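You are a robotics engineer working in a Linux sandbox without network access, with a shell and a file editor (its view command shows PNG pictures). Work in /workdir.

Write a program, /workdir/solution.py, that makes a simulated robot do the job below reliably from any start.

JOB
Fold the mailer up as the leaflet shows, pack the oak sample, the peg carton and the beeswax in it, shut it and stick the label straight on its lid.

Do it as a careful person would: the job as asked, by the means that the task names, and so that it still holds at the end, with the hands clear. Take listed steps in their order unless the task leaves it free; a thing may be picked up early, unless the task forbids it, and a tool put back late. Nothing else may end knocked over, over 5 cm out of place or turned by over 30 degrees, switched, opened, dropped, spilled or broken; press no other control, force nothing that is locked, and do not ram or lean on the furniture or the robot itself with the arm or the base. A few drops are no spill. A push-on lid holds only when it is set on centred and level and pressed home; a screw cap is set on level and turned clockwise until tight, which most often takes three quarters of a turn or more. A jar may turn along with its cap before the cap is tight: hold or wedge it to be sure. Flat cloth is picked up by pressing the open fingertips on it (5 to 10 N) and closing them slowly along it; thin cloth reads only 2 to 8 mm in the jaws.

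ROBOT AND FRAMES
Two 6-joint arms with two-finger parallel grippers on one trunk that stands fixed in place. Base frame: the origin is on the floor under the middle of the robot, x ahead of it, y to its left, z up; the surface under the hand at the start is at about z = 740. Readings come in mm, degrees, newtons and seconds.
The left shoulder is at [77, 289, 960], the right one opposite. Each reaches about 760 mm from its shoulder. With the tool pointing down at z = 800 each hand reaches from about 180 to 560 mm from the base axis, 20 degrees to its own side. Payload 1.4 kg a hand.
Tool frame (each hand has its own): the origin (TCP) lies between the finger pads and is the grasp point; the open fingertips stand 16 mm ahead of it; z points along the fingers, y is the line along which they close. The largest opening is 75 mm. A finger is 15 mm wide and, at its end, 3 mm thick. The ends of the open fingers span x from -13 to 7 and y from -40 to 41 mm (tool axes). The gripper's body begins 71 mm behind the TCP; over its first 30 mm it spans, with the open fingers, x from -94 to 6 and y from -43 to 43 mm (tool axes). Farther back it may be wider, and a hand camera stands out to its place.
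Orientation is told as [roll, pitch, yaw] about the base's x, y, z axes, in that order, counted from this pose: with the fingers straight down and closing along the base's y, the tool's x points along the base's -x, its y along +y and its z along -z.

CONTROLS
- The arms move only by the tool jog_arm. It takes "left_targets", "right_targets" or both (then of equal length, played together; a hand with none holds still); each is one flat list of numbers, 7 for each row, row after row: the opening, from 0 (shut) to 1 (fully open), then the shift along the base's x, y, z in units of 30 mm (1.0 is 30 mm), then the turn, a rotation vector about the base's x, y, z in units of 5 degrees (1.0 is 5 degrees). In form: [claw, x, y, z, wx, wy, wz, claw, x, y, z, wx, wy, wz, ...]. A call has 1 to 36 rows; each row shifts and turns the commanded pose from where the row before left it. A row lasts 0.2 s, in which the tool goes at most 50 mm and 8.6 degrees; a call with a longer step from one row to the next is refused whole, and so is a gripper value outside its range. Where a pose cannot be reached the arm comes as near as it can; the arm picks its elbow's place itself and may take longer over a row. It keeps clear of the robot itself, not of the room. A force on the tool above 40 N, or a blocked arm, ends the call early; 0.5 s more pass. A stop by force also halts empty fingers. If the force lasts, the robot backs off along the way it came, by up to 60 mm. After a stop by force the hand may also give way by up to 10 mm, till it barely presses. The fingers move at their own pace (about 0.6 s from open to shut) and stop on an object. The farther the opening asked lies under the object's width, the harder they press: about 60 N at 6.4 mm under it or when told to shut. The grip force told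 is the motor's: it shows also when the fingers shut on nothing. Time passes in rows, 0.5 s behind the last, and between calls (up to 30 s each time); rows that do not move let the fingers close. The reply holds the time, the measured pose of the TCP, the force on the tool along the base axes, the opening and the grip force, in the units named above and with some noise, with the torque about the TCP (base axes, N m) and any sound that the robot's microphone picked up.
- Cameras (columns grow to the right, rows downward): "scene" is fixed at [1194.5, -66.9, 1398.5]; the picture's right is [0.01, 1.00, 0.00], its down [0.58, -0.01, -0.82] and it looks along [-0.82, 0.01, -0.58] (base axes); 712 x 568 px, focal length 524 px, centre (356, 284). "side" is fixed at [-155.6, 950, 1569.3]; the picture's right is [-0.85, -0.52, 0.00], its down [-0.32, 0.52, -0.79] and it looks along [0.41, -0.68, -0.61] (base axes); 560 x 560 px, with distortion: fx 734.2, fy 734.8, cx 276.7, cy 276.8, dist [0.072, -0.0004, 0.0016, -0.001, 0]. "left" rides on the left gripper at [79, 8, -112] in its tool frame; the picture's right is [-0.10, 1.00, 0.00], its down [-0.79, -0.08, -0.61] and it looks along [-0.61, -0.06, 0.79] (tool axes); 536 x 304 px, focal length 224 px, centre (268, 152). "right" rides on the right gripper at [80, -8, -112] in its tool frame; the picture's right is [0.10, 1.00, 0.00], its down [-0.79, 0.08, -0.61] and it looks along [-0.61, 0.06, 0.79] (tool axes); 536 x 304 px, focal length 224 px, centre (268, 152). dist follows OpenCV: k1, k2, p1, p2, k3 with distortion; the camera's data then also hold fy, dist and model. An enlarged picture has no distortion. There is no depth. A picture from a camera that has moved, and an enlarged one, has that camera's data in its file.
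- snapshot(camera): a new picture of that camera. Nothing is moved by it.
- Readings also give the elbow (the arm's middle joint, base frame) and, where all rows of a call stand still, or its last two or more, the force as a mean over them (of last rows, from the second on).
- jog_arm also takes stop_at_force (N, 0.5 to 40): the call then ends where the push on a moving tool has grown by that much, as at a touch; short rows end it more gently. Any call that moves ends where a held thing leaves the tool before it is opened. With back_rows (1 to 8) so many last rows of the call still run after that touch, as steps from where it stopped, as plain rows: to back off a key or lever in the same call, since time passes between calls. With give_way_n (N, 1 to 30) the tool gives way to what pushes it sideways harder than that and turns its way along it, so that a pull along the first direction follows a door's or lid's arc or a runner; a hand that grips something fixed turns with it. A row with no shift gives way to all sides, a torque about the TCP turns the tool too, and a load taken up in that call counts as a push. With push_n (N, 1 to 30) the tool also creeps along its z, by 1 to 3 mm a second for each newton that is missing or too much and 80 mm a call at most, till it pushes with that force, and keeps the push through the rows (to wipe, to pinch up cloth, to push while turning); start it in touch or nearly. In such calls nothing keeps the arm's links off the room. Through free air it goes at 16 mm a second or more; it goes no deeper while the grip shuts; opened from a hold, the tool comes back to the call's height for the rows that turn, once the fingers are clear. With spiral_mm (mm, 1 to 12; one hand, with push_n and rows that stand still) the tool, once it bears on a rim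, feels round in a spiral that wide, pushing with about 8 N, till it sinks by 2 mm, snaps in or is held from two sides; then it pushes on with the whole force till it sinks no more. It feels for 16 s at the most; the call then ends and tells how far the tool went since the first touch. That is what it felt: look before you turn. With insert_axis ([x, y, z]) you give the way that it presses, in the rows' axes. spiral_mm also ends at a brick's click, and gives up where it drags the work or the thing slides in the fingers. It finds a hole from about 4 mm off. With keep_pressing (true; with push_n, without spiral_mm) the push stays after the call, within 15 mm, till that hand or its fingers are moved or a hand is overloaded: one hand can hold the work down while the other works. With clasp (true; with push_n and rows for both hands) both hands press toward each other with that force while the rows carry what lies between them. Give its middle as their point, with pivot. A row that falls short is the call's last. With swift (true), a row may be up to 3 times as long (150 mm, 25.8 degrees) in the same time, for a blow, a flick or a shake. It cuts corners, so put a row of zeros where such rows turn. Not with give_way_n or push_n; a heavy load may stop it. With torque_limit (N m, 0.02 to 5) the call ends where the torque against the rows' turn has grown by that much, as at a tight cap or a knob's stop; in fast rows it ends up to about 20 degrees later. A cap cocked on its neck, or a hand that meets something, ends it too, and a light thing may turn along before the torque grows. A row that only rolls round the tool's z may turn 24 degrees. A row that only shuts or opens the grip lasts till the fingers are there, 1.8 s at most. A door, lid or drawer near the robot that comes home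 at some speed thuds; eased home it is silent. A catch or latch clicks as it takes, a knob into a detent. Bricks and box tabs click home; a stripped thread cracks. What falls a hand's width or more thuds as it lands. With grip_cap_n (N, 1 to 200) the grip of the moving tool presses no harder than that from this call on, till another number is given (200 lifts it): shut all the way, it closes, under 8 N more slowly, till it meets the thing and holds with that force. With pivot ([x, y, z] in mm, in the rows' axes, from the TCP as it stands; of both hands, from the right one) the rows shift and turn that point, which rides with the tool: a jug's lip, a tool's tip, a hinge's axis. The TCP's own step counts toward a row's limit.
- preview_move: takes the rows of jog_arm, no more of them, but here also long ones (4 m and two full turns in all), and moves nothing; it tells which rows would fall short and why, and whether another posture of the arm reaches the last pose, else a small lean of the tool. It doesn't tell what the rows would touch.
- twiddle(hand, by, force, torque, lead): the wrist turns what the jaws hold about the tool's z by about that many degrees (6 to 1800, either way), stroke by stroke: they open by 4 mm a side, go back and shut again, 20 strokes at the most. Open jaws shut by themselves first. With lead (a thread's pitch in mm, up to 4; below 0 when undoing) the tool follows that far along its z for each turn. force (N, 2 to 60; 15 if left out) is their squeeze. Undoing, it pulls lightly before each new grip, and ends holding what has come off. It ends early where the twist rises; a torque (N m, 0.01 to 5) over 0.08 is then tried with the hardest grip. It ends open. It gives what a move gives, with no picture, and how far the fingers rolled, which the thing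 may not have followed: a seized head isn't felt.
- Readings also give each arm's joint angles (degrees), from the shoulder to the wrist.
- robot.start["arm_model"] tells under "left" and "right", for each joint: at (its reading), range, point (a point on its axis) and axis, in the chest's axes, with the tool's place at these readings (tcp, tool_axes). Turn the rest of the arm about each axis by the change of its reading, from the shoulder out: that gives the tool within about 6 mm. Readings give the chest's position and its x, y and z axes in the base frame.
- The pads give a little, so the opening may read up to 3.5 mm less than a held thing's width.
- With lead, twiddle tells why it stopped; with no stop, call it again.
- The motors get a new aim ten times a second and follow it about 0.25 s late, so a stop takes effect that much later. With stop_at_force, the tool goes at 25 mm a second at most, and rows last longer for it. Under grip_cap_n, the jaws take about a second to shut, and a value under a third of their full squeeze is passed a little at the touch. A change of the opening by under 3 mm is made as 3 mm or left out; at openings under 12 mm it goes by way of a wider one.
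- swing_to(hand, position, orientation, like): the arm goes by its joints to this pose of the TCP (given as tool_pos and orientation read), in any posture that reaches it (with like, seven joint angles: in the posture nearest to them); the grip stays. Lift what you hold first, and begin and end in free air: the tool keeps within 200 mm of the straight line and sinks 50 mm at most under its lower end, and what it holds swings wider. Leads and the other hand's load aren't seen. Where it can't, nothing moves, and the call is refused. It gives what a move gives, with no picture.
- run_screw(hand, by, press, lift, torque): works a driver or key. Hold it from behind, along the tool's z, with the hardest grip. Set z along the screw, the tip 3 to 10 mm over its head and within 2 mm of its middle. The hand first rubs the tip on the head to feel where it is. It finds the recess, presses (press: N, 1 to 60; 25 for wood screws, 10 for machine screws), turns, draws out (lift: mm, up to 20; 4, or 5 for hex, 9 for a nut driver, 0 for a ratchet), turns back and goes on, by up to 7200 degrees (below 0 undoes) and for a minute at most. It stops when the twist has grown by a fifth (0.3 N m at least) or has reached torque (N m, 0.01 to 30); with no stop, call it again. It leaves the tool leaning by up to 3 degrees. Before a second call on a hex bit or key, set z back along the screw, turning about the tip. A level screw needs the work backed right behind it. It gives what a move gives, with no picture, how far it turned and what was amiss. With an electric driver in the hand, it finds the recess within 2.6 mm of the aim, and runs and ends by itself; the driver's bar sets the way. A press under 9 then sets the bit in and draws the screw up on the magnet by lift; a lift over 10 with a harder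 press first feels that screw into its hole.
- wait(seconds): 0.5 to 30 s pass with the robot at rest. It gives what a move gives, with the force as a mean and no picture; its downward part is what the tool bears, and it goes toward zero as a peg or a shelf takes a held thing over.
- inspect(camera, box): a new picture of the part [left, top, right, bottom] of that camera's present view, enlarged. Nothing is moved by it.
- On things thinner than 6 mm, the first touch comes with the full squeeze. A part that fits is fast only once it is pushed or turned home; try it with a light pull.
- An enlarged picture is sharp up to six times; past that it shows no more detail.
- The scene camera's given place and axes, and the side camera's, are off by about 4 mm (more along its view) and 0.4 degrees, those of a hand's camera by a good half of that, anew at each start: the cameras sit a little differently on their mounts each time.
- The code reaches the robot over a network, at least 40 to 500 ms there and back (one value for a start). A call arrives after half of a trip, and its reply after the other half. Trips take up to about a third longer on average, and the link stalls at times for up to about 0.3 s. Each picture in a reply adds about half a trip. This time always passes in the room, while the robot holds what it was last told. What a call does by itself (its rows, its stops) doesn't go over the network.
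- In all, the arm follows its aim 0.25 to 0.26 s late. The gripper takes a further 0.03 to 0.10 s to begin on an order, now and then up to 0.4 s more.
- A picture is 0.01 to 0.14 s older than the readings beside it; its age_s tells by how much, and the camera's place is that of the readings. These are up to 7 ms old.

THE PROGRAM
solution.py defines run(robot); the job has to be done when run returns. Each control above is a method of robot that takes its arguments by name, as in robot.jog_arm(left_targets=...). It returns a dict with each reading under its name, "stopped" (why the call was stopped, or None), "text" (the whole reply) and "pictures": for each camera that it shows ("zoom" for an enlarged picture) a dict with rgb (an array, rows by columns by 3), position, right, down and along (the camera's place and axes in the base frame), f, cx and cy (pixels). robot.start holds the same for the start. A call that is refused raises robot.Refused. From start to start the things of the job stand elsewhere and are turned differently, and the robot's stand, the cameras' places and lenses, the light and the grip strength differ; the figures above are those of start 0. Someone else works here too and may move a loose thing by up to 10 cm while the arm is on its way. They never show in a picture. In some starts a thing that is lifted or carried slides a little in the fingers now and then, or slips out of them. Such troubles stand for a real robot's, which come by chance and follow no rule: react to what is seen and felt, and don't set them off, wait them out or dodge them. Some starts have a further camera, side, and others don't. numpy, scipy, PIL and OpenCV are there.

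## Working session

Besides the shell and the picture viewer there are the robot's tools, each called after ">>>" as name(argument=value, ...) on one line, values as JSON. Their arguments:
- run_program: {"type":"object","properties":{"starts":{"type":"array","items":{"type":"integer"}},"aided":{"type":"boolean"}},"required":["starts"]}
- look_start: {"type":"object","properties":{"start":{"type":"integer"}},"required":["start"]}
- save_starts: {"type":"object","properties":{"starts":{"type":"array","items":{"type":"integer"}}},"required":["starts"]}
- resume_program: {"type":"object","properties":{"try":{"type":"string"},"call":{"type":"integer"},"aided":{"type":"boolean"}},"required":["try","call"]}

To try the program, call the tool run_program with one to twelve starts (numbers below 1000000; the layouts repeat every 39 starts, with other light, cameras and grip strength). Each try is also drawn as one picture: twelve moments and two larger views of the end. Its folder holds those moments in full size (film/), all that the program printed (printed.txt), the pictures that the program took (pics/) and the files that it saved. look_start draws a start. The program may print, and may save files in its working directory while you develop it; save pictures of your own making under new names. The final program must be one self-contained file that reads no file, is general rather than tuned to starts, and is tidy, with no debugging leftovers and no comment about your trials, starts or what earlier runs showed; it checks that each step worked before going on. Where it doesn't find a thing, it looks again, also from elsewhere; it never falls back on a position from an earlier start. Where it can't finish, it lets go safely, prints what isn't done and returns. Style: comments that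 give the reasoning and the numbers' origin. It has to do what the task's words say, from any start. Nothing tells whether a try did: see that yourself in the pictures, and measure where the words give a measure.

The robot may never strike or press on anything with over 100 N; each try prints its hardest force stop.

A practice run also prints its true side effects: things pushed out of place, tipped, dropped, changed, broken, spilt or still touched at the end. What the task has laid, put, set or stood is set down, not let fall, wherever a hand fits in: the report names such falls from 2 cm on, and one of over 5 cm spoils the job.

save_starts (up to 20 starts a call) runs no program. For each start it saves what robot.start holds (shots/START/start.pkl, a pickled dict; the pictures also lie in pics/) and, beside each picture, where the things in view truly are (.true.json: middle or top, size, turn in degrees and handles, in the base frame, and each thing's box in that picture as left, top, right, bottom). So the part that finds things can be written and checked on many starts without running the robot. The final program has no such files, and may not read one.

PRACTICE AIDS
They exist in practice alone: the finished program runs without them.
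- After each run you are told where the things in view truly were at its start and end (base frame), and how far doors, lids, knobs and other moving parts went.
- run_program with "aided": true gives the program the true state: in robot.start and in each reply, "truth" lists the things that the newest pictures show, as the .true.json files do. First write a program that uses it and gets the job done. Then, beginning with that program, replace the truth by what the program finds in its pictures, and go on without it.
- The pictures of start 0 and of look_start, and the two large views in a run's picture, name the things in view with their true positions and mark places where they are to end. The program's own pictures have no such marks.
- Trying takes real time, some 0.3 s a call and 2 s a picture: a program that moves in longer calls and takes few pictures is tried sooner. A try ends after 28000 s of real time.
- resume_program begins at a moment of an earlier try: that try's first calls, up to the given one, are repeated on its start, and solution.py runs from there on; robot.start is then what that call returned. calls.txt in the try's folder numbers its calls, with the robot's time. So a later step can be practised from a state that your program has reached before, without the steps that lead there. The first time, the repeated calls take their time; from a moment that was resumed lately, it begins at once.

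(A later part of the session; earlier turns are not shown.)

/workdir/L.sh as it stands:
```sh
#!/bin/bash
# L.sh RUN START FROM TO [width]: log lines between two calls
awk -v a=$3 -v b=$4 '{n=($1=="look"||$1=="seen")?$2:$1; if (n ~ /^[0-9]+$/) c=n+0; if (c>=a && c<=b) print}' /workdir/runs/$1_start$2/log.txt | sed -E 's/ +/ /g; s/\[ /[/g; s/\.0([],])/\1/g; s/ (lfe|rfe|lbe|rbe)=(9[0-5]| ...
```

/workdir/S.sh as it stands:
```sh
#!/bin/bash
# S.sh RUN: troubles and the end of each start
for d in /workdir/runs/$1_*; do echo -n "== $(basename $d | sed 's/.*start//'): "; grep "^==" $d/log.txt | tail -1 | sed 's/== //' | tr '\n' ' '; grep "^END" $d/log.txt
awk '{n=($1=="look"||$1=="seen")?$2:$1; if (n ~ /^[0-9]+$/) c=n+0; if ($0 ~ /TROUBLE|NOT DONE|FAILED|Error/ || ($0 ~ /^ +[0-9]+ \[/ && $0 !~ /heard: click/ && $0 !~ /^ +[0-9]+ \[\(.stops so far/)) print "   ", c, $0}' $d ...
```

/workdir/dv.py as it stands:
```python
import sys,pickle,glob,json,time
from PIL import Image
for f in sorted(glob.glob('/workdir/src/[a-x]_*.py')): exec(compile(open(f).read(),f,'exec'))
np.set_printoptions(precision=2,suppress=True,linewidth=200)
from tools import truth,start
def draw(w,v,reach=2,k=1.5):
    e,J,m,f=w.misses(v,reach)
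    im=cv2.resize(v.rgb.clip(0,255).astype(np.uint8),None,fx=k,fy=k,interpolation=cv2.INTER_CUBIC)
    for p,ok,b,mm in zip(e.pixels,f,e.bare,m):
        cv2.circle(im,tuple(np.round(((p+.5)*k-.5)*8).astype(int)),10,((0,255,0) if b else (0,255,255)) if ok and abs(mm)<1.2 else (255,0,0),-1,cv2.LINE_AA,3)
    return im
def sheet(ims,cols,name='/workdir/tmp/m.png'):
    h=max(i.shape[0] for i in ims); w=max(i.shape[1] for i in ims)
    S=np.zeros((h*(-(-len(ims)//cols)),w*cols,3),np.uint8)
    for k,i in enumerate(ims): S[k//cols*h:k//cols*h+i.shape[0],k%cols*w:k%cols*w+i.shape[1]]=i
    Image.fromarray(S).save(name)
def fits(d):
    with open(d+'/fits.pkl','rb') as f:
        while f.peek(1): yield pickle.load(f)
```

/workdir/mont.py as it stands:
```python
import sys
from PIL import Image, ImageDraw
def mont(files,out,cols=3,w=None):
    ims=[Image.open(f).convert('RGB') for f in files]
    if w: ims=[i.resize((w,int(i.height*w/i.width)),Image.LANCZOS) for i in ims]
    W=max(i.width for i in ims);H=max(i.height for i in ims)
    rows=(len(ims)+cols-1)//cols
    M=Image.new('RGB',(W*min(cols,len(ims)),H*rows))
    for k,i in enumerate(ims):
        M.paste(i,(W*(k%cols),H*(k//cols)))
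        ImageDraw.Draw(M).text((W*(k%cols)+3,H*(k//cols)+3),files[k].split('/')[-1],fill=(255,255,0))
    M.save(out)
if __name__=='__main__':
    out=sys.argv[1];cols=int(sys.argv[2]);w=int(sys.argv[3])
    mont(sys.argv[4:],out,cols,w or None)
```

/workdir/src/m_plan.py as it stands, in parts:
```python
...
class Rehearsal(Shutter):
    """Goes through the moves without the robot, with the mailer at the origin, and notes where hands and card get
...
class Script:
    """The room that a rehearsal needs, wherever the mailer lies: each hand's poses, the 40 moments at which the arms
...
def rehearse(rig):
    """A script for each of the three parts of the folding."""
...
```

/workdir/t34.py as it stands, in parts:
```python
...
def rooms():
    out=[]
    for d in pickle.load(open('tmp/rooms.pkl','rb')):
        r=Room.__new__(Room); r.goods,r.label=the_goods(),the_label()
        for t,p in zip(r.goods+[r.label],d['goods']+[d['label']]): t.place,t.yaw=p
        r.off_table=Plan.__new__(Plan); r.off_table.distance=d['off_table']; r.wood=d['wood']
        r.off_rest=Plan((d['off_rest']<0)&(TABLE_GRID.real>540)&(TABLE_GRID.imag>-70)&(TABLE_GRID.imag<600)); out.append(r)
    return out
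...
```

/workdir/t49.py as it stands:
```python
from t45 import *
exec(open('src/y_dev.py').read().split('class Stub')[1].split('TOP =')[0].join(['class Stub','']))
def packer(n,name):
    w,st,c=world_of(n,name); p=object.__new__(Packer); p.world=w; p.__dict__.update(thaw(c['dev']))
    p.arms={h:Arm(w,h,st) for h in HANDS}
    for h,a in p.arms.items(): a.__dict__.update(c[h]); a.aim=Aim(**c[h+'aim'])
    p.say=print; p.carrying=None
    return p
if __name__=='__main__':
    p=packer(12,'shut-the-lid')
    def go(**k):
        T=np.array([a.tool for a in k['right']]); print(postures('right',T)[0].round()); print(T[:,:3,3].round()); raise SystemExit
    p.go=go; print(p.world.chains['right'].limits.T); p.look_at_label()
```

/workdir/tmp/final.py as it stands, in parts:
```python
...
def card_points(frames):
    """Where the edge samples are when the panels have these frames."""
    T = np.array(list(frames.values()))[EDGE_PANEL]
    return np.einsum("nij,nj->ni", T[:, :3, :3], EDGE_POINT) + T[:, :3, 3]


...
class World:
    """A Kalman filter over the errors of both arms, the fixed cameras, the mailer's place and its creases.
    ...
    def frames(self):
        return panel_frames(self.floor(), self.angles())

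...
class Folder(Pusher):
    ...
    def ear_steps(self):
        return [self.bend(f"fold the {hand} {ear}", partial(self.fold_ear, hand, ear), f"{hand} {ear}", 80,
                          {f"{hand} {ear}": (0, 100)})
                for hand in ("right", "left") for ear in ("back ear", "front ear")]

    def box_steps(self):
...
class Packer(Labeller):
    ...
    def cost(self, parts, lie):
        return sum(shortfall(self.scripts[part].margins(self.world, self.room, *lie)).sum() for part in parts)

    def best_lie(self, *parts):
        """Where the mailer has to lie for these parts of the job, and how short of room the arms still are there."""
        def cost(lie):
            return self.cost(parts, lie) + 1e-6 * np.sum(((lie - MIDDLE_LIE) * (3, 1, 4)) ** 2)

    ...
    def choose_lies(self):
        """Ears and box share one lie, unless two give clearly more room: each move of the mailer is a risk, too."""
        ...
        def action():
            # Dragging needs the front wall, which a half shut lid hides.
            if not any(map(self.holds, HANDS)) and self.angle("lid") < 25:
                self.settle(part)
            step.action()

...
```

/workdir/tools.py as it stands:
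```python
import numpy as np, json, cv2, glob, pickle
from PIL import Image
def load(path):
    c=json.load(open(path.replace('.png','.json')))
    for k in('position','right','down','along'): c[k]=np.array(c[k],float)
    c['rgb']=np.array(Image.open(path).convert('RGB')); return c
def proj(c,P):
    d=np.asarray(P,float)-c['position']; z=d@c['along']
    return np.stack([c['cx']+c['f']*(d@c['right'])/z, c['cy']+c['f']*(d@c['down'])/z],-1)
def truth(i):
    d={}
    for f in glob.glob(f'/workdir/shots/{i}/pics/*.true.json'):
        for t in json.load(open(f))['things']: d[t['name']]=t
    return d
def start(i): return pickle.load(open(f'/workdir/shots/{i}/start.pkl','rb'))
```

```bash
cd /workdir; cp -r src bak/src_079; cat F.sh; ./S.sh 079 200 12 | head -90
```

```text
#!/bin/bash
# F.sh RUN START FROM TO [width]: as L.sh, without the angles of a finished box and repeated looks
./L.sh $1 $2 $3 $4 400 | awk '!(/look/ && p==$2) {print} {p=$2}' | sed -E 's/ (ba|fr|ro|rt|ri|lo|lt|row|low|bw|fw)=(8[6-9]|9[0-2])//g; s/ (rwt|riw|lwt|liw)=(7[89]|[89][0-9]|10[01])//g; s/ li=90 (lw|\|)/ \1/' | cut -c1-${5:-170}
== 153: stick the label done at call 624 t=1025 END 624 1024.9 cpu 37 wall 1826 MB 296
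== 154: stick the label done at call 636 t=980 END 636 980.1 cpu 39 wall 1778 MB 299
 434 434 ['stopped in row 6 (left hand): the held thing left the tool; the commanded pose is now the measured one', ('stopped in row 6 (left hand)', 'the held thing left the tool; the commanded pose i
 434 TROUBLE pack the beeswax stopped in row 6 (left hand): the held thing left the tool; the commanded pose is now the measured one
== 155: stick the label done at call 710 t=1287 END 710 1287.1 cpu 43 wall 2042 MB 333
 455 TROUBLE pack the oak sample the oak sample is not in the jaws
== 156: crease the front wall done at call 334 t=597 END 480 897.0 cpu 41 wall 1545 MB 403
 416 416 ["right hand out of reach, approached as far as the arm can: row 13 (row 13: the arm would meet the robot's body; short by 13.0 mm and 7.0 degrees)"]
 416 TROUBLE raise the walls and roll the right side a pose is out of reach
 436 TROUBLE raise the walls and roll the right side the card is not in the jaws
 455 TROUBLE raise the walls and roll the right side the card is not in the jaws
 473 TROUBLE raise the walls and roll the right side the card is not in the jaws
 480 FAILED raise the walls and roll the right side could not raise the walls and roll the right side
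== 157: stick the label done at call 711 t=1098 END 711 1098.3 cpu 40 wall 1899 MB 416
== 158: stick the label done at call 705 t=1074 END 705 1073.5 cpu 41 wall 1849 MB 288
 417 417 ['stopped in row 5 (right hand): the force on the tool passed its limit at 40 N (the readings are from after the stop); the commanded pose is now the measured one', ('stops so far', '1, the h
 453 453 ['stopped in row 5 (left hand): the held thing left the tool; the commanded pose is now the measured one', ('stops so far', '1, the hardest at 40 N'), ('stopped in row 5 (left hand)', 'the he
 453 TROUBLE pack the oak sample stopped in row 5 (left hand): the held thing left the tool; the commanded pose is now the measured one
== 159: crease the left flap done at call 509 t=794 END 544 847.0 cpu 54 wall 1323 MB 816
 269 269 ["right hand out of reach, approached as far as the arm can: row 3 (row 3: the arm would meet the robot's body; short by 22.0 mm and 4.0 degrees)"]
 269 TROUBLE fold the right front ear a pose is out of reach
 307 307 ["right hand out of reach, approached as far as the arm can: row 3 (row 3: the arm would meet the robot's body; short by 17.0 mm and 4.0 degrees)"]
 307 TROUBLE fold the right front ear a pose is out of reach
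 357 357 ["right hand out of reach, approached as far as the arm can: row 4 (row 4: the arm would meet the robot's body; short by 22.0 mm and 6.0 degrees)"]
 357 TROUBLE fold the right front ear a pose is out of reach
 362 362 ["right hand out of reach, approached as far as the arm can: row 2 (row 2: the arm would meet the robot's body; short by 11.0 mm and 6.0 degrees)"]
 455 TROUBLE crease the right flap the card is not in the jaws
 511 511 ['stopped in row 16 (right hand): the force on the tool passed its limit at 40 N (the readings are from after the stop); the commanded pose is now the measured one', ('stops so far', '1, the 
 511 TROUBLE crease the front wall stopped in row 16 (right hand): the force on the tool passed its limit at 40 N (the readings are from after the stop); the commanded pose is now the measured one
 521 521 ['stopped in row 2 (right hand): the force on the tool passed its limit at 44 N (the readings are from after the stop); the commanded pose is now the measured one', ('stops so far', '2, the h
 521 TROUBLE crease the front wall stopped in row 2 (right hand): the force on the tool passed its limit at 44 N (the readings are from after the stop); the commanded pose is now the measured one
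== 160: stick the label done at call 675 t=1157 END 675 1157.3 cpu 41 wall 2048 MB 426
 53 53 ['stopped in row 6 (left hand): the held thing left the tool; the commanded pose is now the measured one', ('stopped in row 6 (left hand)', 'the held thing left the tool; the commanded pose is 
 53 TROUBLE make room stopped in row 6 (left hand): the held thing left the tool; the commanded pose is now the measured one
== 161: stick the label done at call 724 t=1165 END 724 1165.1 cpu 50 wall 1999 MB 556
== 162: stick the label done at call 693 t=1095 END 693 1094.6 cpu 41 wall 1877 MB 389
== 163: stick the label done at call 626 t=1252 END 626 1251.9 cpu 37 wall 2080 MB 468
 354 354 ['stopped in row 5 (right hand): the force on the tool passed its limit at 48 N (the readings are from after the stop); the commanded pose is now the measured one', ('stops so far', '1, the h
== 164: stick the label done at call 675 t=1147 END 675 1146.8 cpu 44 wall 1958 MB 376
 580 TROUBLE shut the lid it does not show as done
```

```bash
cd /workdir; grep -E "lies|stroke|way" runs/079_start156/log.txt | cut -c1-200; ./F.sh 079 156 330 437 200 | head -90
```

```text
lies {'ears': array([ 355.5, -138.8,  -89.9]), 'box': array([ 340.9, -101.7,  -93.9]), 'lid': array([389.9,   0.2, -90.1])} 1.5677222810757352
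stroke left 740.0 458+12j -> [ 334.4 -177.8  -93.3]
stroke right 740.0 319-435j -> [ 349.5 -157.7  -93.2]
stroke right 740.0 423-331j -> [ 354.7 -145.3  -89.9]
way [ 6. 15. 18. 16.  7.]
way [15. 15.  7.]
 look 333 467/666 [334.9 -100.1 -94.4] fr=51 ro=19 lo=18 | M=336,-101,742,-94,0 row=18 low=17
== crease the front wall done at call 334 t=597
339 t=608 pinched: r [89 105 46] err[0 -1 1] w2.0 g60 F[1 -1 0] M=337,-102,742,-94,0 row=18 low=17
340 t=611 back 32: r [91 -15 -1] err[2 -2 -1] w2.0 g60 F[0 4 3] M=337,-102,741,-95,0 row=18 bw=32 low=17
 look 342 207/419 [335.6 -101.4 -94.9] fr=51 ba=33 ro=19 lo=18 | M=337,-102,741,-95,0 row=18 bw=32 low=17
345 t=622 pinched: l [-89 76 62] err[-1 1 -1] w2.0 g60 F[1 4 0] M=337,-102,742,-95,0 row=18 low=17 bw=32
351 t=634 back 63: l [-91 19 -2] err[-2 1 -2] w2.0 g60 F[2 3 4] M=337,-102,741,-95,0 low=17 bw=62
 look 353 175/293 [336.1 -99.7 -95.1] fr=51 ba=63 ro=19 lo=18 | M=337,-102,741,-95,0 low=17 bw=62
355 t=642 bent: r [66 177 64] err[-2 -1 0] w0.0 g44 F[-2 -1 4] l [-88 19 -1] err[-2 2 -1] w2.0 g60 F[3 4 5] M=337,-103,741,-94,0 li=-67 low=17 bw=62
 look 359 212/365 [336.6 -100.8 -94.5] fr=51 ba=63 li=-36 ro=19 lo=18 | M=337,-103,741,-94,0 low=17 bw=62 row=18
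363 t=659 pinched: r [88 43 63] err[0 1 0] w2.1 g61 F[1 -4 1] M=337,-103,741,-94,0 low=17 row=18 bw=62
369 t=672 back 94: r [91 28 2] err[3 -1 2] w2.1 g60 F[3 -6 15] M=337,-103,741,-94,0 row=18 low=17
 look 371 133/281 [334.8 -102.4 -94.7] fr=51 li=-36 ro=19 lo=18 | M=337,-103,742,-94,0 row=18 low=17
375 t=680 landed: l [-88 35 67] err[-2 -2 1] w67.3 g0 F[-1 -2 17] M=337,-103,742,-94,0 row=18 low=17
379 t=689 alone: l [-87 29 65] err[-1 -7 -2] w67.3 g0 F[0 -1 17] M=337,-103,741,-94,0 low=17 row=18
 look 381 224/329 [336.4 -100.1 -94.5] fr=51 li=-29 ro=19 lo=18 | M=337,-103,741,-94,0 low=17 row=18
387 t=703 pinched: r [90 -59 64] err[2 -4 -1] w2.2 g59 F[-3 4 0] M=337,-103,742,-94,0 low=17 row=18 fw=50
388 t=705 front: r [91 -11 46] err[3 1 2] w2.9 g5 F[2 -7 5] M=338,-104,741,-94,0 row=18 low=17
390 t=708 up: r [91 -11 46] err[3 1 1] w2.1 g60 F[0 -1 16] M=339,-104,741,-93,0 row=18 low=17
391 t=711 both: l [-86 -4 65] err[1 -7 -1] w67.3 g0 F[-2 -2 24] M=339,-104,741,-93,0 row=18 low=17
395 t=719 alone: l [-86 -4 65] err[0 -7 -1] w67.3 g0 F[-1 -2 23] M=339,-104,741,-93,0 low=17
396 t=720 closed: l [-86 -4 65] err[0 -7 -2] w63.1 g0 F[-2 -2 23] M=339,-104,741,-94,0 low=17
397 t=721 spread: l [-87 -6 66] err[0 -9 -1] w70.7 g0 F[-1 -2 25] M=339,-104,741,-93,0 low=17
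 look 399 221/357 [338.4 -101.3 -93.6] li=-33 ro=19 lo=18 | M=339,-104,741,-93,0 low=17
403 t=734 upright: r [92 -13 131] err[-2 -1 1] w74.5 g0 F[1 3 0] M=339,-104,741,-93,0 riw=7 rwt=8 low=17 row=84
404 t=736 level: r [38 -21 70] err[4 -2 -5] w70.5 g0 F[2 4 5] M=339,-104,741,-93,0 rwt=67 riw=35 low=17
405 t=738 45: r [56 -23 37] err[6 -4 -4] w49.3 g1 F[2 -5 4] M=339,-104,741,-93,0 riw=73 rwt=73 low=17
406 t=740 72: r [66 -22 31] err[-3 -3 1] w27.9 g0 F[2 -3 2] M=339,-104,741,-93,0 rwt=76 low=17
407 t=742 pinched 0: r [88 -23 28] err[0 -4 -3] w10.7 g2 F[2 -1 0] M=339,-104,741,-93,0 riw=109 rwt=69 low=17
410 t=748 drawn down: r [90 -23 27] err[1 -4 1] w9.8 g28 F[6 -3 20] M=339,-104,741,-93,0 riw=110 rwt=70 low=17
411 t=751 rocked: l [-88 -8 66] err[0 -11 -1] w70.7 g0 F[1 2 22] r [90 -23 27] err[1 -4 1] w9.8 g28 F[5 -3 21] M=339,-104,741,-93,0 riw=110 rwt=70 low=17
413 t=754 opened: r [86 -21 26] err[-2 -2 4] w31.9 g0 F[-1 2 1] M=339,-104,741,-93,0 rwt=64 low=17
 look 415 180/273 [338. -101. -93.5] li=-33 ro=50 rt=50 ri=51 lo=18 | M=339,-104,742,-93,0 riw=66 low=17 rwt=42 row=52
 416 ["right hand out of reach, approached as far as the arm can: row 13 (row 13: the arm would meet the robot's body; short by 13.0 mm and 7.0 degrees)"]
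TROUBLE raise the walls and roll the right side a pose is out of reach
 look 425 203/647 [341. -103.8 -94.1] fr=72 ba=25 li=-34 ro=55 lo=18 | M=344,-104,762,-94,21 rwt=41 riw=66 row=52 low=17
428 t=786 pinched: l [-88 84 60] err[0 0 0] w2.0 g60 F[-3 -8 2] M=344,-106,762,-94,21 rwt=41 low=17 bw=44 riw=65 row=51
429 t=790 back 63: l [-89 18 1] err[0 0 1] w2.0 g60 F[2 3 5] M=340,-107,742,-93,0 low=17 rwt=41 riw=65 bw=61 row=51
 look 431 173/417 [339.4 -104.9 -93.6] fr=72 ba=62 li=-33 ro=51 rt=-2 lo=18 | M=340,-107,742,-93,0 low=17 rwt=41 riw=65 bw=61 row=51
436 t=804 pinched: r [83 36 83] err[-5 -6 20] w0.0 g46 F[-2 1 17] M=340,-107,741,-93,0 riw=68 rbe=109 rwt=42 row=68 low=17 rfe=114 bw=62
TROUBLE raise the walls and roll the right side the card is not in the jaws
```

```bash
cd /workdir; grep -E "lies|stroke|way|==" runs/079_start159/log.txt | cut -c1-200; ./F.sh 079 159 440 522 190 | head -70
```

```text
lies {'ears': array([ 319.9,   25.6, -109.4]), 'box': array([ 366.4, -105.2,  -80.3]), 'lid': array([389.9,  -0.5, -90. ])} 7.664762471519181
== look round done at call 27 t=33
== make room done at call 87 t=128
stroke right 743.0 442-202j -> [ 385.7 -133.  -101.3]
stroke right 743.0 434-199j -> [ 377.  -129.9 -100.5]
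stroke right 743.0 432-195j -> [ 372.  -125.5  -98.5]
stroke right 740.0 505-289j -> [428.5 -91.2 -96. ]
stroke left 740.0 389+130j -> [ 453.7  -75.  -106.4]
stroke right 743.0 438-148j -> [ 390.   -81.7 -108.2]
stroke right 743.0 421-142j -> [ 368.9  -74.1 -104.5]
stroke left 740.0 394+148j -> [ 440.8  -62.4 -107.6]
stroke right 740.0 529-243j -> [ 403.8    9.7 -123. ]
stroke left 740.0 451+182j -> [ 397.5  -40.9 -109.2]
stroke right 740.0 468-188j -> [ 361.7   56.  -123.4]
stroke left 740.0 402+238j -> [ 328.8    8.3 -109.2]
== fold the right back ear done at call 203 t=308
way [-0.  9.]
way [10. 14.  9.]
way [14. 14.  9.]
== fold the right front ear done at call 365 t=558
way [14. 18.  9.]
== fold the left back ear done at call 418 t=630
== fold the left front ear done at call 435 t=659
way [ 7. 15. 14. 19. 17. 19. 14.  7.  7.  2.  1. -0.  7.  7.  8. 11. 12. 10.  7. -0. -8.  3.]
== crease the right flap done at call 486 t=754
== crease the left flap done at call 509 t=794
442 t=680 dragged: r [133 223 44] err[-1 5 0] w2.0 g55 F[-3 7 0] M=368,-100,742,-80,0
 look 449 596/748 [364.5 -102.8 -80.2] rfe=84 | M=366,-99,742,-80,0
455 t=702 pinched: l [108 -106 79] err[12 -6 35] w0.0 g42 F[-3 -2 16] M=366,-99,742,-80,0
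TROUBLE crease the right flap the card is not in the jaws
 look 462 595/759 [364.6 -102.1 -80.2] rfe=84 | M=366,-99,742,-80,0
468 t=724 pinched: l [100 -100 46] err[4 0 3] w2.0 g55 F[4 4 -2] M=369,-115,751,-80,3 rfe=102
469 t=726 lifted: l [79 -94 94] err[10 2 14] w2.0 g55 F[7 3 -3] M=370,-102,784,-80,11 rfe=110 fw=-2
473 t=732 edge: r [227 0 29] err[-4 0 -1] w31.8 g1 F[5 4 -2] M=366,-92,789,-79,8 rfe=116 riw=-3 rwt=-3 fw=-4 row=-8
474 t=734 down: r [208 -5 39] err[-13 -5 -2] w31.6 g1 F[2 1 -2] l [61 -99 29] err[-13 1 -12] w2.0 g55 F[-1 -1 14] M=360,-79,742,-80,0 rfe=108 riw=6 rwt=6 row=11
475 t=736 top: r [158 -3 113] err[-3 -3 -1] w31.6 g1 F[3 6 -2] l [61 -99 29] err[-13 1 -12] w2.0 g55 F[-2 -2 12] M=360,-79,742,-80,0 rfe=108 riw=8 rwt=9 row=45
 look 485 571/791 [364. -106.4 -80. ] ro=14 | M=365,-102,742,-80,0 row=14
== crease the right flap done at call 486 t=754
490 t=764 pinched: r [-88 -101 41] err[1 -1 -2] w2.0 g55 F[-1 2 1] M=364,-95,742,-80,0 lfe=104 row=14
491 t=765 lifted: r [-70 -95 81] err[-1 1 1] w2.0 g55 F[-2 4 -3] M=368,-104,769,-81,7 lfe=110 row=14
496 t=772 edge: l [-224 3 28] err[6 3 -2] w32.0 g2 F[-6 -2 2] M=369,-109,768,-81,7 liw=-2 lfe=110 lwt=-2 low=-5 row=14
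497 t=774 down: l [-212 2 43] err[9 2 2] w31.8 g1 F[-2 0 -3] r [-65 -99 38] err[9 1 -3] w2.0 g54 F[2 2 11] M=370,-114,742,-81,0 lfe=110 liw=7 lwt=8 low=12 row=17
498 t=777 top: l [-158 1 114] err[3 1 0] w31.6 g0 F[1 1 -2] r [-65 -99 38] err[9 1 -3] w2.0 g54 F[3 2 11] M=369,-114,742,-81,0 lfe=110 liw=8 lwt=9 low=48 row=17
 look 508 442/749 [366.7 -110.5 -80.1] ro=14 lfe=102 lo=20 | M=367,-107,742,-80,0 row=17 low=19
== crease the left flap done at call 509 t=794
 511 ['stopped in row 16 (right hand): the force on the tool passed its limit at 40 N (the readings are from after the stop); the commanded pose is now the measured one', ('stops so far', '1
TROUBLE crease the front wall stopped in row 16 (right hand): the force on the tool passed its limit at 40 N (the readings are from after the stop); the commanded pose is now the measured on
 look 518 459/752 [366.9 -110.3 -80.1] ro=14 lfe=102 lo=20 | M=367,-107,742,-80,0 low=19 row=17
 521 ['stopped in row 2 (right hand): the force on the tool passed its limit at 44 N (the readings are from after the stop); the commanded pose is now the measured one', ('stops so far', '2,
TROUBLE crease the front wall stopped in row 2 (right hand): the force on the tool passed its limit at 44 N (the readings are from after the stop); the commanded pose is now the measured one
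```

```bash
cd /workdir; cat P.sh; ./L.sh 079 156 395 416 260; ls runs/079_start159/pics | tail -30 | tr '\n' ' '; sed -n 508,523p runs/079_start159/calls.txt | cut -c1-220; ls -d runs/*_start{3,42,81,120,0,39,78,117} 2>/dev/null
```

```text
#!/bin/bash
# P.sh RUN START CALL... : montage of the pictures taken at those calls -> tmp/m.png
python3 - "$@" <<'F'
import sys,glob,re
from mont import mont
d=f'/workdir/runs/{sys.argv[1]}_start{sys.argv[2]}'
L=[l.split() for l in open(d+'/calls.txt') if l[0].isdigit()]
shots=[int(l[0]) for l in L if l[3] in('snapshot','inspect')]
fs=[f for f in sorted(glob.glob(d+'/pics/*.png'),key=lambda f:int(f.split('/')[-1].split('_')[0])) if not f.split('/')[-1].startswith('000')]
assert len(fs)==len(shots),(len(fs),len(shots))
sel=[fs[shots.index(int(n))] for n in sys.argv[3:]]
mont(sel,'/workdir/tmp/m.png',2 if len(sel)<5 else 3,536 if len(sel)<5 else 450)
F
395 t=719 alone: l [-86 -4 65] err[0 -7 -1] w67.3 g0 F[-1 -2 23] M=339,-104,741,-93,0 low=17 fw=92 bw=92
396 t=720 closed: l [-86 -4 65] err[0 -7 -2] w63.1 g0 F[-2 -2 23] M=339,-104,741,-94,0 low=17 fw=92 bw=92
397 t=721 spread: l [-87 -6 66] err[0 -9 -1] w70.7 g0 F[-1 -2 25] M=339,-104,741,-93,0 low=17 fw=87 bw=91
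 look 399 221/357 [338.4 -101.3 -93.6] fr=87 ba=91 li=-33 ro=19 lo=18 | M=339,-104,741,-93,0 low=17 fw=87 bw=91
403 t=734 upright: r [92 -13 131] err[-2 -1 1] w74.5 g0 F[1 3 0] M=339,-104,741,-93,0 riw=7 rwt=8 low=17 row=84
404 t=736 level: r [38 -21 70] err[4 -2 -5] w70.5 g0 F[2 4 5] M=339,-104,741,-93,0 rwt=67 riw=35 row=90 low=17 fw=86
405 t=738 45: r [56 -23 37] err[6 -4 -4] w49.3 g1 F[2 -5 4] M=339,-104,741,-93,0 row=89 riw=73 rwt=73 low=17 fw=86
406 t=740 72: r [66 -22 31] err[-3 -3 1] w27.9 g0 F[2 -3 2] M=339,-104,741,-93,0 riw=82 row=89 rwt=76 low=17 fw=86
407 t=742 pinched 0: r [88 -23 28] err[0 -4 -3] w10.7 g2 F[2 -1 0] M=339,-104,741,-93,0 riw=109 row=90 rwt=69 low=17 fw=86
410 t=748 drawn down: r [90 -23 27] err[1 -4 1] w9.8 g28 F[6 -3 20] M=339,-104,741,-93,0 riw=110 row=90 rwt=70 low=17 fw=86
411 t=751 rocked: l [-88 -8 66] err[0 -11 -1] w70.7 g0 F[1 2 22] r [90 -23 27] err[1 -4 1] w9.8 g28 F[5 -3 21] M=339,-104,741,-93,0 riw=110 row=90 rwt=70 low=17 fw=86
413 t=754 opened: r [86 -21 26] err[-2 -2 4] w31.9 g0 F[-1 2 1] M=339,-104,741,-93,0 row=89 riw=99 rwt=64 low=17 fw=86
 look 415 180/273 [338. -101. -93.5] fr=87 ba=91 li=-33 ro=50 rt=50 ri=51 lo=18 | M=339,-104,742,-93,0 riw=66 low=17 rwt=42 row=52
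 416 ["right hand out of reach, approached as far as the arm can: row 13 (row 13: the arm would meet the robot's body; short by 13.0 mm and 7.0 degrees)"]
TROUBLE raise the walls and roll the right side a pose is out of reach
493_right.json 493_right.png 505_left.json 505_left.png 506_right.json 506_right.png 529_left.json 529_left.png 530_right.json 530_right.png 553_left.json 553_left.png 554_right.json 554_right.png 564_left.json 564_left.png 565_right.json 565_right.png 574_left.json 574_left.png 575_right.json 575_right.png 582_left.json 582_left.png 583_right.json 583_right.png 590_left.json 590_left.png 591_right.json 591_right.png 508 792.0 s snapshot
509 794.0 s wait
510 795.0 s jog_arm
511 798.8 s jog_arm
512 800.2 s jog_arm
513 801.5 s jog_arm
514 802.3 s swing_to
515 805.8 s jog_arm
516 806.5 s swing_to
517 806.6 s snapshot
518 806.7 s snapshot
519 811.7 s jog_arm
520 812.6 s jog_arm
521 813.6 s jog_arm
522 815.0 s jog_arm
523 816.4 s jog_arm
runs/056_start39
runs/056_start42
runs/059_start0
runs/060_start0
runs/061_start0
runs/061_start3
runs/068_start78
runs/070_start117
runs/070_start120
runs/073_start120
runs/074_start120
```

View /workdir/runs/079_start159/film.png

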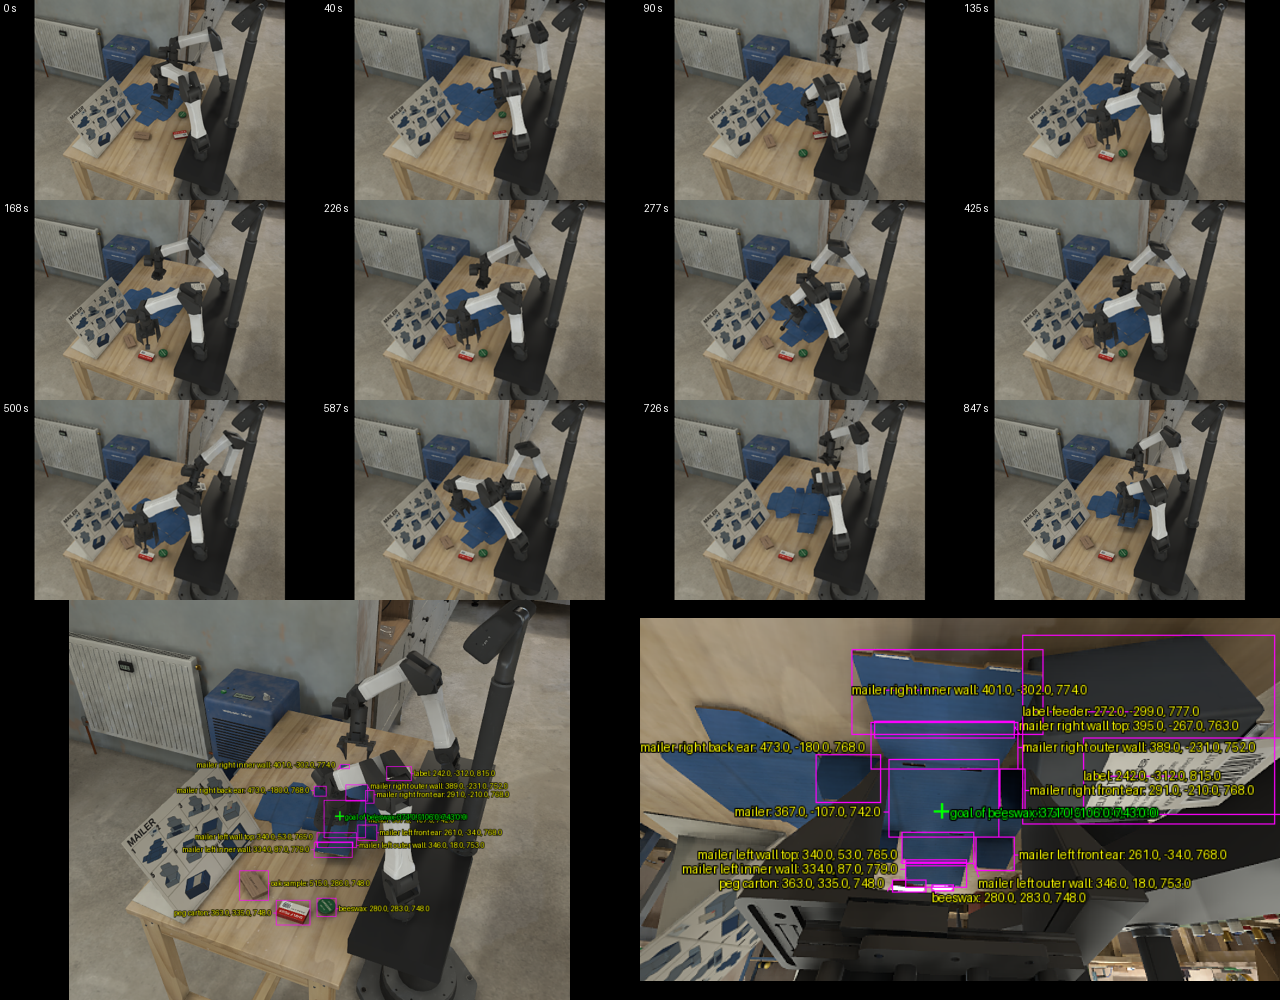

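```bash
cd /workdir; for r in 070_start120 073_start120 074_start120 068_start78 070_start117 079_start156 079_start159; do echo "== $r"; grep -E "^lies|TROUBLE|FAILED|END" runs/$r/log.txt | cut -c1-170 | head -8; done; cat t53.py | head -40; cat t76.py | head -30
```

```text
== 070_start120
lies {'ears': array([ 320.6,   28.3, -109.9]), 'box': array([370.2, -93.4, -82.4]), 'lid': array([390. ,   4.7, -90.1])} 7.629449256339724
TROUBLE crease the right flap the mailer has been moved
TROUBLE crease the right flap the mailer has been moved
TROUBLE crease the right flap the mailer has been moved
TROUBLE crease the right flap the mailer has been moved
FAILED crease the right flap could not crease the right flap
END 403 710.7 cpu 43 wall 1105 MB 243
== 073_start120
TROUBLE pack the peg carton stopped in row 6 (left hand): the held thing left the tool; the commanded pose is now the measured one
TROUBLE take the label the label cannot be reached
TROUBLE take the label the label cannot be reached
TROUBLE take the label the label cannot be reached
TROUBLE take the label the label cannot be reached
FAILED stick the label could not take the label
END 838 1524.6 cpu 44 wall 1579 MB 805
== 074_start120
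FAILED stick the label the mailer does not look as it should
END 835 1525.7 cpu 12 wall 321 MB 144
== 068_start78
lies {'ears': array([ 354.7, -151.3,  -89.6]), 'box': array([ 344.7, -115.9,  -89.5]), 'lid': array([390.1,   4.9, -90.1])} 1.974878895605027
END 657 1019.3 cpu 35 wall 1766 MB 220
== 070_start117
lies {'ears': array([ 355.3, -151.5,  -89.5]), 'box': array([ 342.8, -122. ,  -88.1]), 'lid': array([390.1,   4.9, -90.1])} 1.865949588376437
END 696 1040.8 cpu 41 wall 2050 MB 270
== 079_start156
lies {'ears': array([ 355.5, -138.8,  -89.9]), 'box': array([ 340.9, -101.7,  -93.9]), 'lid': array([389.9,   0.2, -90.1])} 1.5677222810757352
TROUBLE raise the walls and roll the right side a pose is out of reach
TROUBLE raise the walls and roll the right side the card is not in the jaws
TROUBLE raise the walls and roll the right side the card is not in the jaws
TROUBLE raise the walls and roll the right side the card is not in the jaws
FAILED raise the walls and roll the right side could not raise the walls and roll the right side
END 480 897.0 cpu 41 wall 1545 MB 403
== 079_start159
lies {'ears': array([ 319.9,   25.6, -109.4]), 'box': array([ 366.4, -105.2,  -80.3]), 'lid': array([389.9,  -0.5, -90. ])} 7.664762471519181
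TROUBLE fold the right front ear a pose is out of reach
TROUBLE fold the right front ear a pose is out of reach
TROUBLE fold the right front ear a pose is out of reach
TROUBLE crease the right flap the card is not in the jaws
TROUBLE crease the front wall stopped in row 16 (right hand): the force on the tool passed its limit at 40 N (the readings are from after the stop); the commanded pose is
TROUBLE crease the front wall stopped in row 2 (right hand): the force on the tool passed its limit at 44 N (the readings are from after the stop); the commanded pose is 
TROUBLE crease the front wall stopped in row 17 (right hand): the force on the tool passed its limit at 45 N (the readings are from after the stop); the commanded pose is
from t49 import *
from t50 import run_world
def packer_of(run,n,name='look-round'):
    w,d,c=run_world(run,n,name); st=pickle.load(open(f'ckpt/start{n}.pkl','rb')); p=object.__new__(Packer); p.world=w; p.__dict__.update(thaw(c['dev']))
    p.arms={h:Arm(w,h,st) for h in HANDS}
    for h,a in p.arms.items(): a.__dict__.update(c[h]); a.aim=Aim(**c[h+'aim'])
    class R: pass
    p.robot=R(); p.robot.start=st; p.say=print; p.carrying=None; p.scripts=rehearse(p); return p
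def draw(p,lies,S=3):
    r=p.room; pl=r.plan(0,0).distance
    im=np.uint8(np.dstack([r.wood*120+60]*3)); im[pl<0]=(0,0,200); im[r.off_table.distance>0]//=3
    im=cv2.resize(im,None,fx=S,fy=S,interpolation=0)
    for lie,col in zip(lies,[(255,255,255),(0,255,0),(255,200,0),(0,255,255),(255,0,255)]*9):
        for q in flat(apply(lying(lie),EDGE_POINT[EDGE_CUT])):
            c=(q-TABLE_GRID[0,0])/CELL*S; cv2.circle(im,(int(c.imag),int(c.real)),1,col,-1)
    return im[::-1,::-1]
if __name__=='__main__':
    p=packer_of(sys.argv[1],int(sys.argv[2])); np.set_printoptions(precision=1,suppress=True,linewidth=200)
    print('hand card bar table apart | L range, room, bar | R ...')
    for part,lie in p.lies.items():
        for q in ('ears','box','lid'): print(part,lie,q,p.scripts[q].margins(p.world,p.room,*lie), round(p.cost([q],lie),2))
    print(p.tr['leaflet'] if 'leaflet' in p.tr else list(p.tr))
    cv2.imwrite('tmp/m.png',draw(p,[p.lie(),p.lies['ears'],p.lies['box']]))
from dv import *
from multiprocessing import Pool
def worker_of(d,f):
    n=int(d.split('start')[1]); st=pickle.load(open(f'ckpt/start{n}.pkl','rb'))
    p=object.__new__(Worker); p.world=w=World(st); w.x,w.P,w.last_seen_at,w.mounts=f['x0'].copy(),f['P0'].copy(),dict(f['seen']),f['mounts']
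    vs=[]
    for vd in f['views']:
        v=object.__new__(View); v.__dict__.update(vd); v.rgb=v.rgb.astype(np.float32); vs.append(v)
    return p,vs
def one(d):
    out=[]
    try: F=list(fits(d))
    except Exception: return out
    for f in F:
        names=[v['name'] for v in f['views']]
        if 'scene' not in names or len(names)!=2 or 'lid' not in f['ranges']: continue
        p,vs=worker_of(d,f); t=f['truth']; o=f['old']
        tl=t.get('mailer lid',{}).get('now'); tt=t.get('mailer tuck flap',{}).get('now')
        e0=f['x'][[p.world.index('lid'),p.world.index('tuck')]]
        if e0[0]>60: continue
        r={k:v for k,v in f['ranges'].items() if k!='lid'}
        p.world.expect('lid',20,5); p.world.expect('tuck',35,5)
        r={('lid','tuck'):np.array([(l,k) for l in steps(-45,92,4) for k in (0,15,35,55,75,95,115)]),**r}
        try: p.reckon(vs,r,3); e=[p.angle('lid'),p.angle('tuck')]
        except Hindered as h: e=[999,999]
        out.append((d[5:],f['n'],names[0],tl,tt,e0.round(0),np.round(e)))
    return out
if __name__=='__main__':
    bad=n=0
    for o in Pool(4).map(one,sorted(glob.glob('runs/069_*')+glob.glob('runs/070_*'))):
```

```bash
cd /workdir; export OMP_NUM_THREADS=1; cat dv.py | head -20; python3 t53.py 079 156; python3 t53.py 079 159; cat t34.py | head -30
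```

```text
import sys,pickle,glob,json,time
from PIL import Image
for f in sorted(glob.glob('/workdir/src/[a-x]_*.py')): exec(compile(open(f).read(),f,'exec'))
np.set_printoptions(precision=2,suppress=True,linewidth=200)
from tools import truth,start
def draw(w,v,reach=2,k=1.5):
    e,J,m,f=w.misses(v,reach)
    im=cv2.resize(v.rgb.clip(0,255).astype(np.uint8),None,fx=k,fy=k,interpolation=cv2.INTER_CUBIC)
    for p,ok,b,mm in zip(e.pixels,f,e.bare,m):
        cv2.circle(im,tuple(np.round(((p+.5)*k-.5)*8).astype(int)),10,((0,255,0) if b else (0,255,255)) if ok and abs(mm)<1.2 else (255,0,0),-1,cv2.LINE_AA,3)
    return im
def sheet(ims,cols,name='/workdir/tmp/m.png'):
    h=max(i.shape[0] for i in ims); w=max(i.shape[1] for i in ims)
    S=np.zeros((h*(-(-len(ims)//cols)),w*cols,3),np.uint8)
    for k,i in enumerate(ims): S[k//cols*h:k//cols*h+i.shape[0],k%cols*w:k%cols*w+i.shape[1]]=i
    Image.fromarray(S).save(name)
def fits(d):
    with open(d+'/fits.pkl','rb') as f:
        while f.peek(1): yield pickle.load(f)
hand card bar table apart | L range, room, bar | R ...
ears [ 355.5 -138.8  -89.9] ears [3.2 0.6 0.6 8.  1.9 1.3 5.6 3.7 1.4 6.  3.1] 0.37
ears [ 355.5 -138.8  -89.9] box [ 0.6  0.3  0.5  8.2  1.1 -1.2 10.3  4.1  1.4  4.6  1.5] 5.93
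ears [ 355.5 -138.8  -89.9] lid [ 2.9  9.8  2.5  8.2  0.9 -6.3 15.7  1.1 -2.7  8.4  1.8] 66.33
box [ 340.9 -101.7  -93.9] ears [ 4.9  0.6 -0.5  6.   1.9  2.   5.7  3.4  2.9  7.2  2.3] 2.45
box [ 340.9 -101.7  -93.9] box [ 2.4  0.6  0.5  8.2  0.9  0.9 10.3  3.6  2.8  6.   1.5] 0.43
box [ 340.9 -101.7  -93.9] lid [ 4.9 12.7  1.4  8.2  0.9  3.  15.5  1.  -1.3  9.8  0.8] 5.31
lid [389.9   0.2 -90.1] ears [ 2.3 -7.3  2.7  8.2  1.9  2.2  3.   4.1  1.9  4.8  4.1] 68.76
lid [389.9   0.2 -90.1] box [ 4.  -7.3  2.1  8.2  0.9  1.5  6.6  4.3  1.2  4.8  4. ] 68.78
lid [389.9   0.2 -90.1] lid [ 6.7  9.9  4.4  8.2  0.9  3.1 12.7  1.2  2.6 13.   3.1] 0.01
['mailer', 'oak sample', 'mailer inside', 'peg carton', 'beeswax', 'label', 'mailer back wall', 'mailer front wall', 'mailer left outer wall', 'mailer left back ear', 'mailer left front ear', 'mailer right outer wall', 'mailer left wall top', 'mailer right back ear', 'mailer right front ear', 'mailer lid', 'mailer right inner wall', 'mailer right wall top', 'label feeder', 'mailer right lid wing', 'mailer tuck flap', 'mailer left inner wall', 'mailer left lid wing']
hand card bar table apart | L range, room, bar | R ...
ears [ 319.9   25.6 -109.4] ears [ 1.6  0.9 -0.5  1.3  1.9  2.1  4.6  3.5  2.9  5.2  1.2] 2.28
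ears [ 319.9   25.6 -109.4] box [-0.5  0.9 -1.2  8.2  0.7  2.   8.1  3.   1.7  4.4  0.3] 7.59
ears [ 319.9   25.6 -109.4] lid [ 2.5  9.3  0.1  8.2  0.9 -1.6 11.2  0.8  1.5  6.8  0.2] 8.16
box [ 366.4 -105.2  -80.3] ears [-1.7 -2.2 -0.3  7.   1.9  2.9  6.4  3.4  1.9  3.3  3.8] 19.48
box [ 366.4 -105.2  -80.3] box [-0.1  0.2  0.8  8.2  1.1  1.5  5.8  3.4  1.9  3.9  2.6] 1.8
box [ 366.4 -105.2  -80.3] lid [ 1.7  2.6  2.4  8.2  0.9  2.3 10.4  1.3 -2.   6.2  2.4] 8.99
lid [389.9  -0.5 -90. ] ears [ 1.8 -4.5  2.7  8.2  1.9  2.   3.   4.1  2.3  4.8  4.1] 30.62
lid [389.9  -0.5 -90. ] box [ 2.4 -4.5  2.1  8.2  0.9  1.3  6.6  4.3  1.6  6.1  4. ] 30.63
lid [389.9  -0.5 -90. ] lid [ 3.5  9.9  4.4  8.2  0.9  2.9 13.1  1.2  3.3  5.6  3.1] 0.01
['mailer', 'oak sample', 'mailer inside', 'peg carton', 'beeswax', 'label', 'mailer right front ear', 'label feeder', 'mailer front wall', 'mailer left front ear', 'mailer right outer wall', 'mailer right wall top', 'mailer right inner wall', 'mailer left wall top', 'mailer left inner wall', 'mailer left outer wall', 'mailer right back ear', 'mailer right lid wing', 'mailer back wall', 'mailer leaflet']
from t33 import *
def rooms():
    out=[]
    for d in pickle.load(open('tmp/rooms.pkl','rb')):
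        r=Room.__new__(Room); r.goods,r.label=the_goods(),the_label()
        for t,p in zip(r.goods+[r.label],d['goods']+[d['label']]): t.place,t.yaw=p
        r.off_table=Plan.__new__(Plan); r.off_table.distance=d['off_table']; r.wood=d['wood']
        r.off_rest=Plan((d['off_rest']<0)&(TABLE_GRID.real>540)&(TABLE_GRID.imag>-70)&(TABLE_GRID.imag<600)); out.append(r)
    return out
def stages(d):
    return [('ears', lambda: [d.fold_ear(h,e) for h in ('right','left') for e in ('back ear','front ear')]),
            ('flaps', lambda: (d.crease_flap('right'),d.crease_flap('left'))),
            ('front', lambda: d.crease_front()),
            ('back', lambda: (d.stroke('right', 'back', 32, -6), d.stroke('left', 'back', 63, -6),d.bend_lid_back('right'),d.stroke('right', 'back', 94, -6), d.close_walls('right'))),
            ('roll', lambda: (d.roll_side('right'),d.let_go('left'), d.hold_side('right'), d.roll_side('left'),d.let_go('right'))),
            ('wings', lambda: (d.steady('left'), d.raise_lid('right', 18),d.fold_wing('right'),d.let_go('left'), d.park('right'), d.steady('right'), d.fold_wing('left'))),
            ('shut', lambda: (d.crease_tuck('left'),d.shut('left'), d.let_go('right')))]
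NAMES='hand card bar edge gap Lj Lobs Lbar Rj Robs Rbar'.split()
def scripts():
    r=Rig(R(37)); d=Rehearsal(r); S={}
    for n,f in stages(d):
        d.moments,d.card=[],[]; f(); S[n]=Script(d)
    return r,S
if __name__=='__main__':
    t0=time.time(); r,S=scripts(); print(time.time()-t0); room=rooms()[37]; print(NAMES)
    for n,s in S.items():
        t0=time.time(); m=s.margins(r.world,room,392,10,-90); print(n.ljust(6),m.round(1),len(s.hands),len(s.card),[len(p[0]) for p in s.poses.values()],'%.3f'%(time.time()-t0))
```

View /workdir/tmp/m.png

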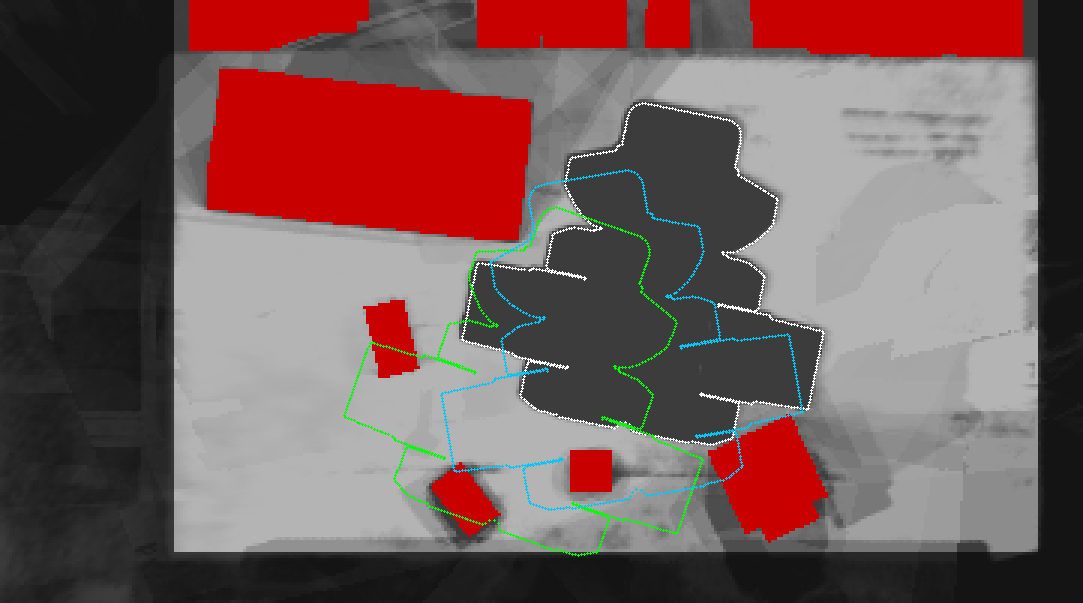

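```bash
cd /workdir; export OMP_NUM_THREADS=1; nproc; cat > t85.py <<'EOF'
from dv import *
import t34
from multiprocessing import Pool
class R: pass
def make(i):
    r=R(); r.start=start(i); p=object.__new__(Packer); p.robot=r; p.world=World(r.start); p.room=t34.rooms()[i]; p.say=lambda *a:None
    return p
def scripts(p):
    reh=Rehearsal(p); out={}
    for st in reh.ear_steps()+reh.box_steps():
        reh.moments,reh.card=[{h:a.aim for h,a in reh.arms.items()}],[card_points(reh.world.frames())]; st.action(); out[st.what]=Script(reh)
    return out
def one(i):
    p=make(i); p.scripts=rehearse(p); p.choose_lies(); S=scripts(p); p.scripts.update(S); names=list(S)
    now=[p.cost([n],p.lies['ears' if 'ear' in n.split() else 'box']) for n in names]
    t=time.time(); best=[p.best_lie(n) if c>0.5 else (None,c) for n,c in zip(names,now)]
    return i,p.lies,now,best,time.time()-t
if __name__=='__main__':
    for i,l,now,best,t in Pool(4).imap(one,range(39)):
        if max(now)>0.5:
            print(i,l['ears'].round(),l['box'].round(),'now',np.round(now,1),'own',np.round([b[1] for b in best],1),'%.0fs'%t)
            print('      ',[None if b[0] is None else b[0].round().astype(int).tolist() for b in best])
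EOF
timeout 560 python3 t85.py
```

```text
1
0 [ 355. -152.  -90.] [ 343. -125.  -88.] now [0.2 0.4 0.4 0.7 0.3 0.3 0.4 0.2 0. ] own [0.2 0.4 0.4 0.  0.3 0.3 0.4 0.2 0. ] 2s
       [None, None, None, [390, -98, -114], None, None, None, None, None]
3 [ 316.   28. -109.] [ 367. -101.  -80.] now [0.  2.3 0.  0.4 1.5 0.6 1.8 1.  0. ] own [0.  1.9 0.  0.4 1.3 0.  0.7 0.9 0. ] 9s
       [None, [367, 5, -124], None, None, [364, -92, -81], [423, -121, -92], [345, -3, -120], [366, -95, -81], None]
27 [314.  42. -96.] [ 366.   45. -118.] now [0.  2.3 0.  2.3 0.1 0.1 0.1 0.3 0.1] own [0.  1.1 0.  0.  0.1 0.1 0.1 0.3 0.1] 4s
       [None, [403, 32, -116], None, [378, 29, -113], None, None, None, None, None]
```

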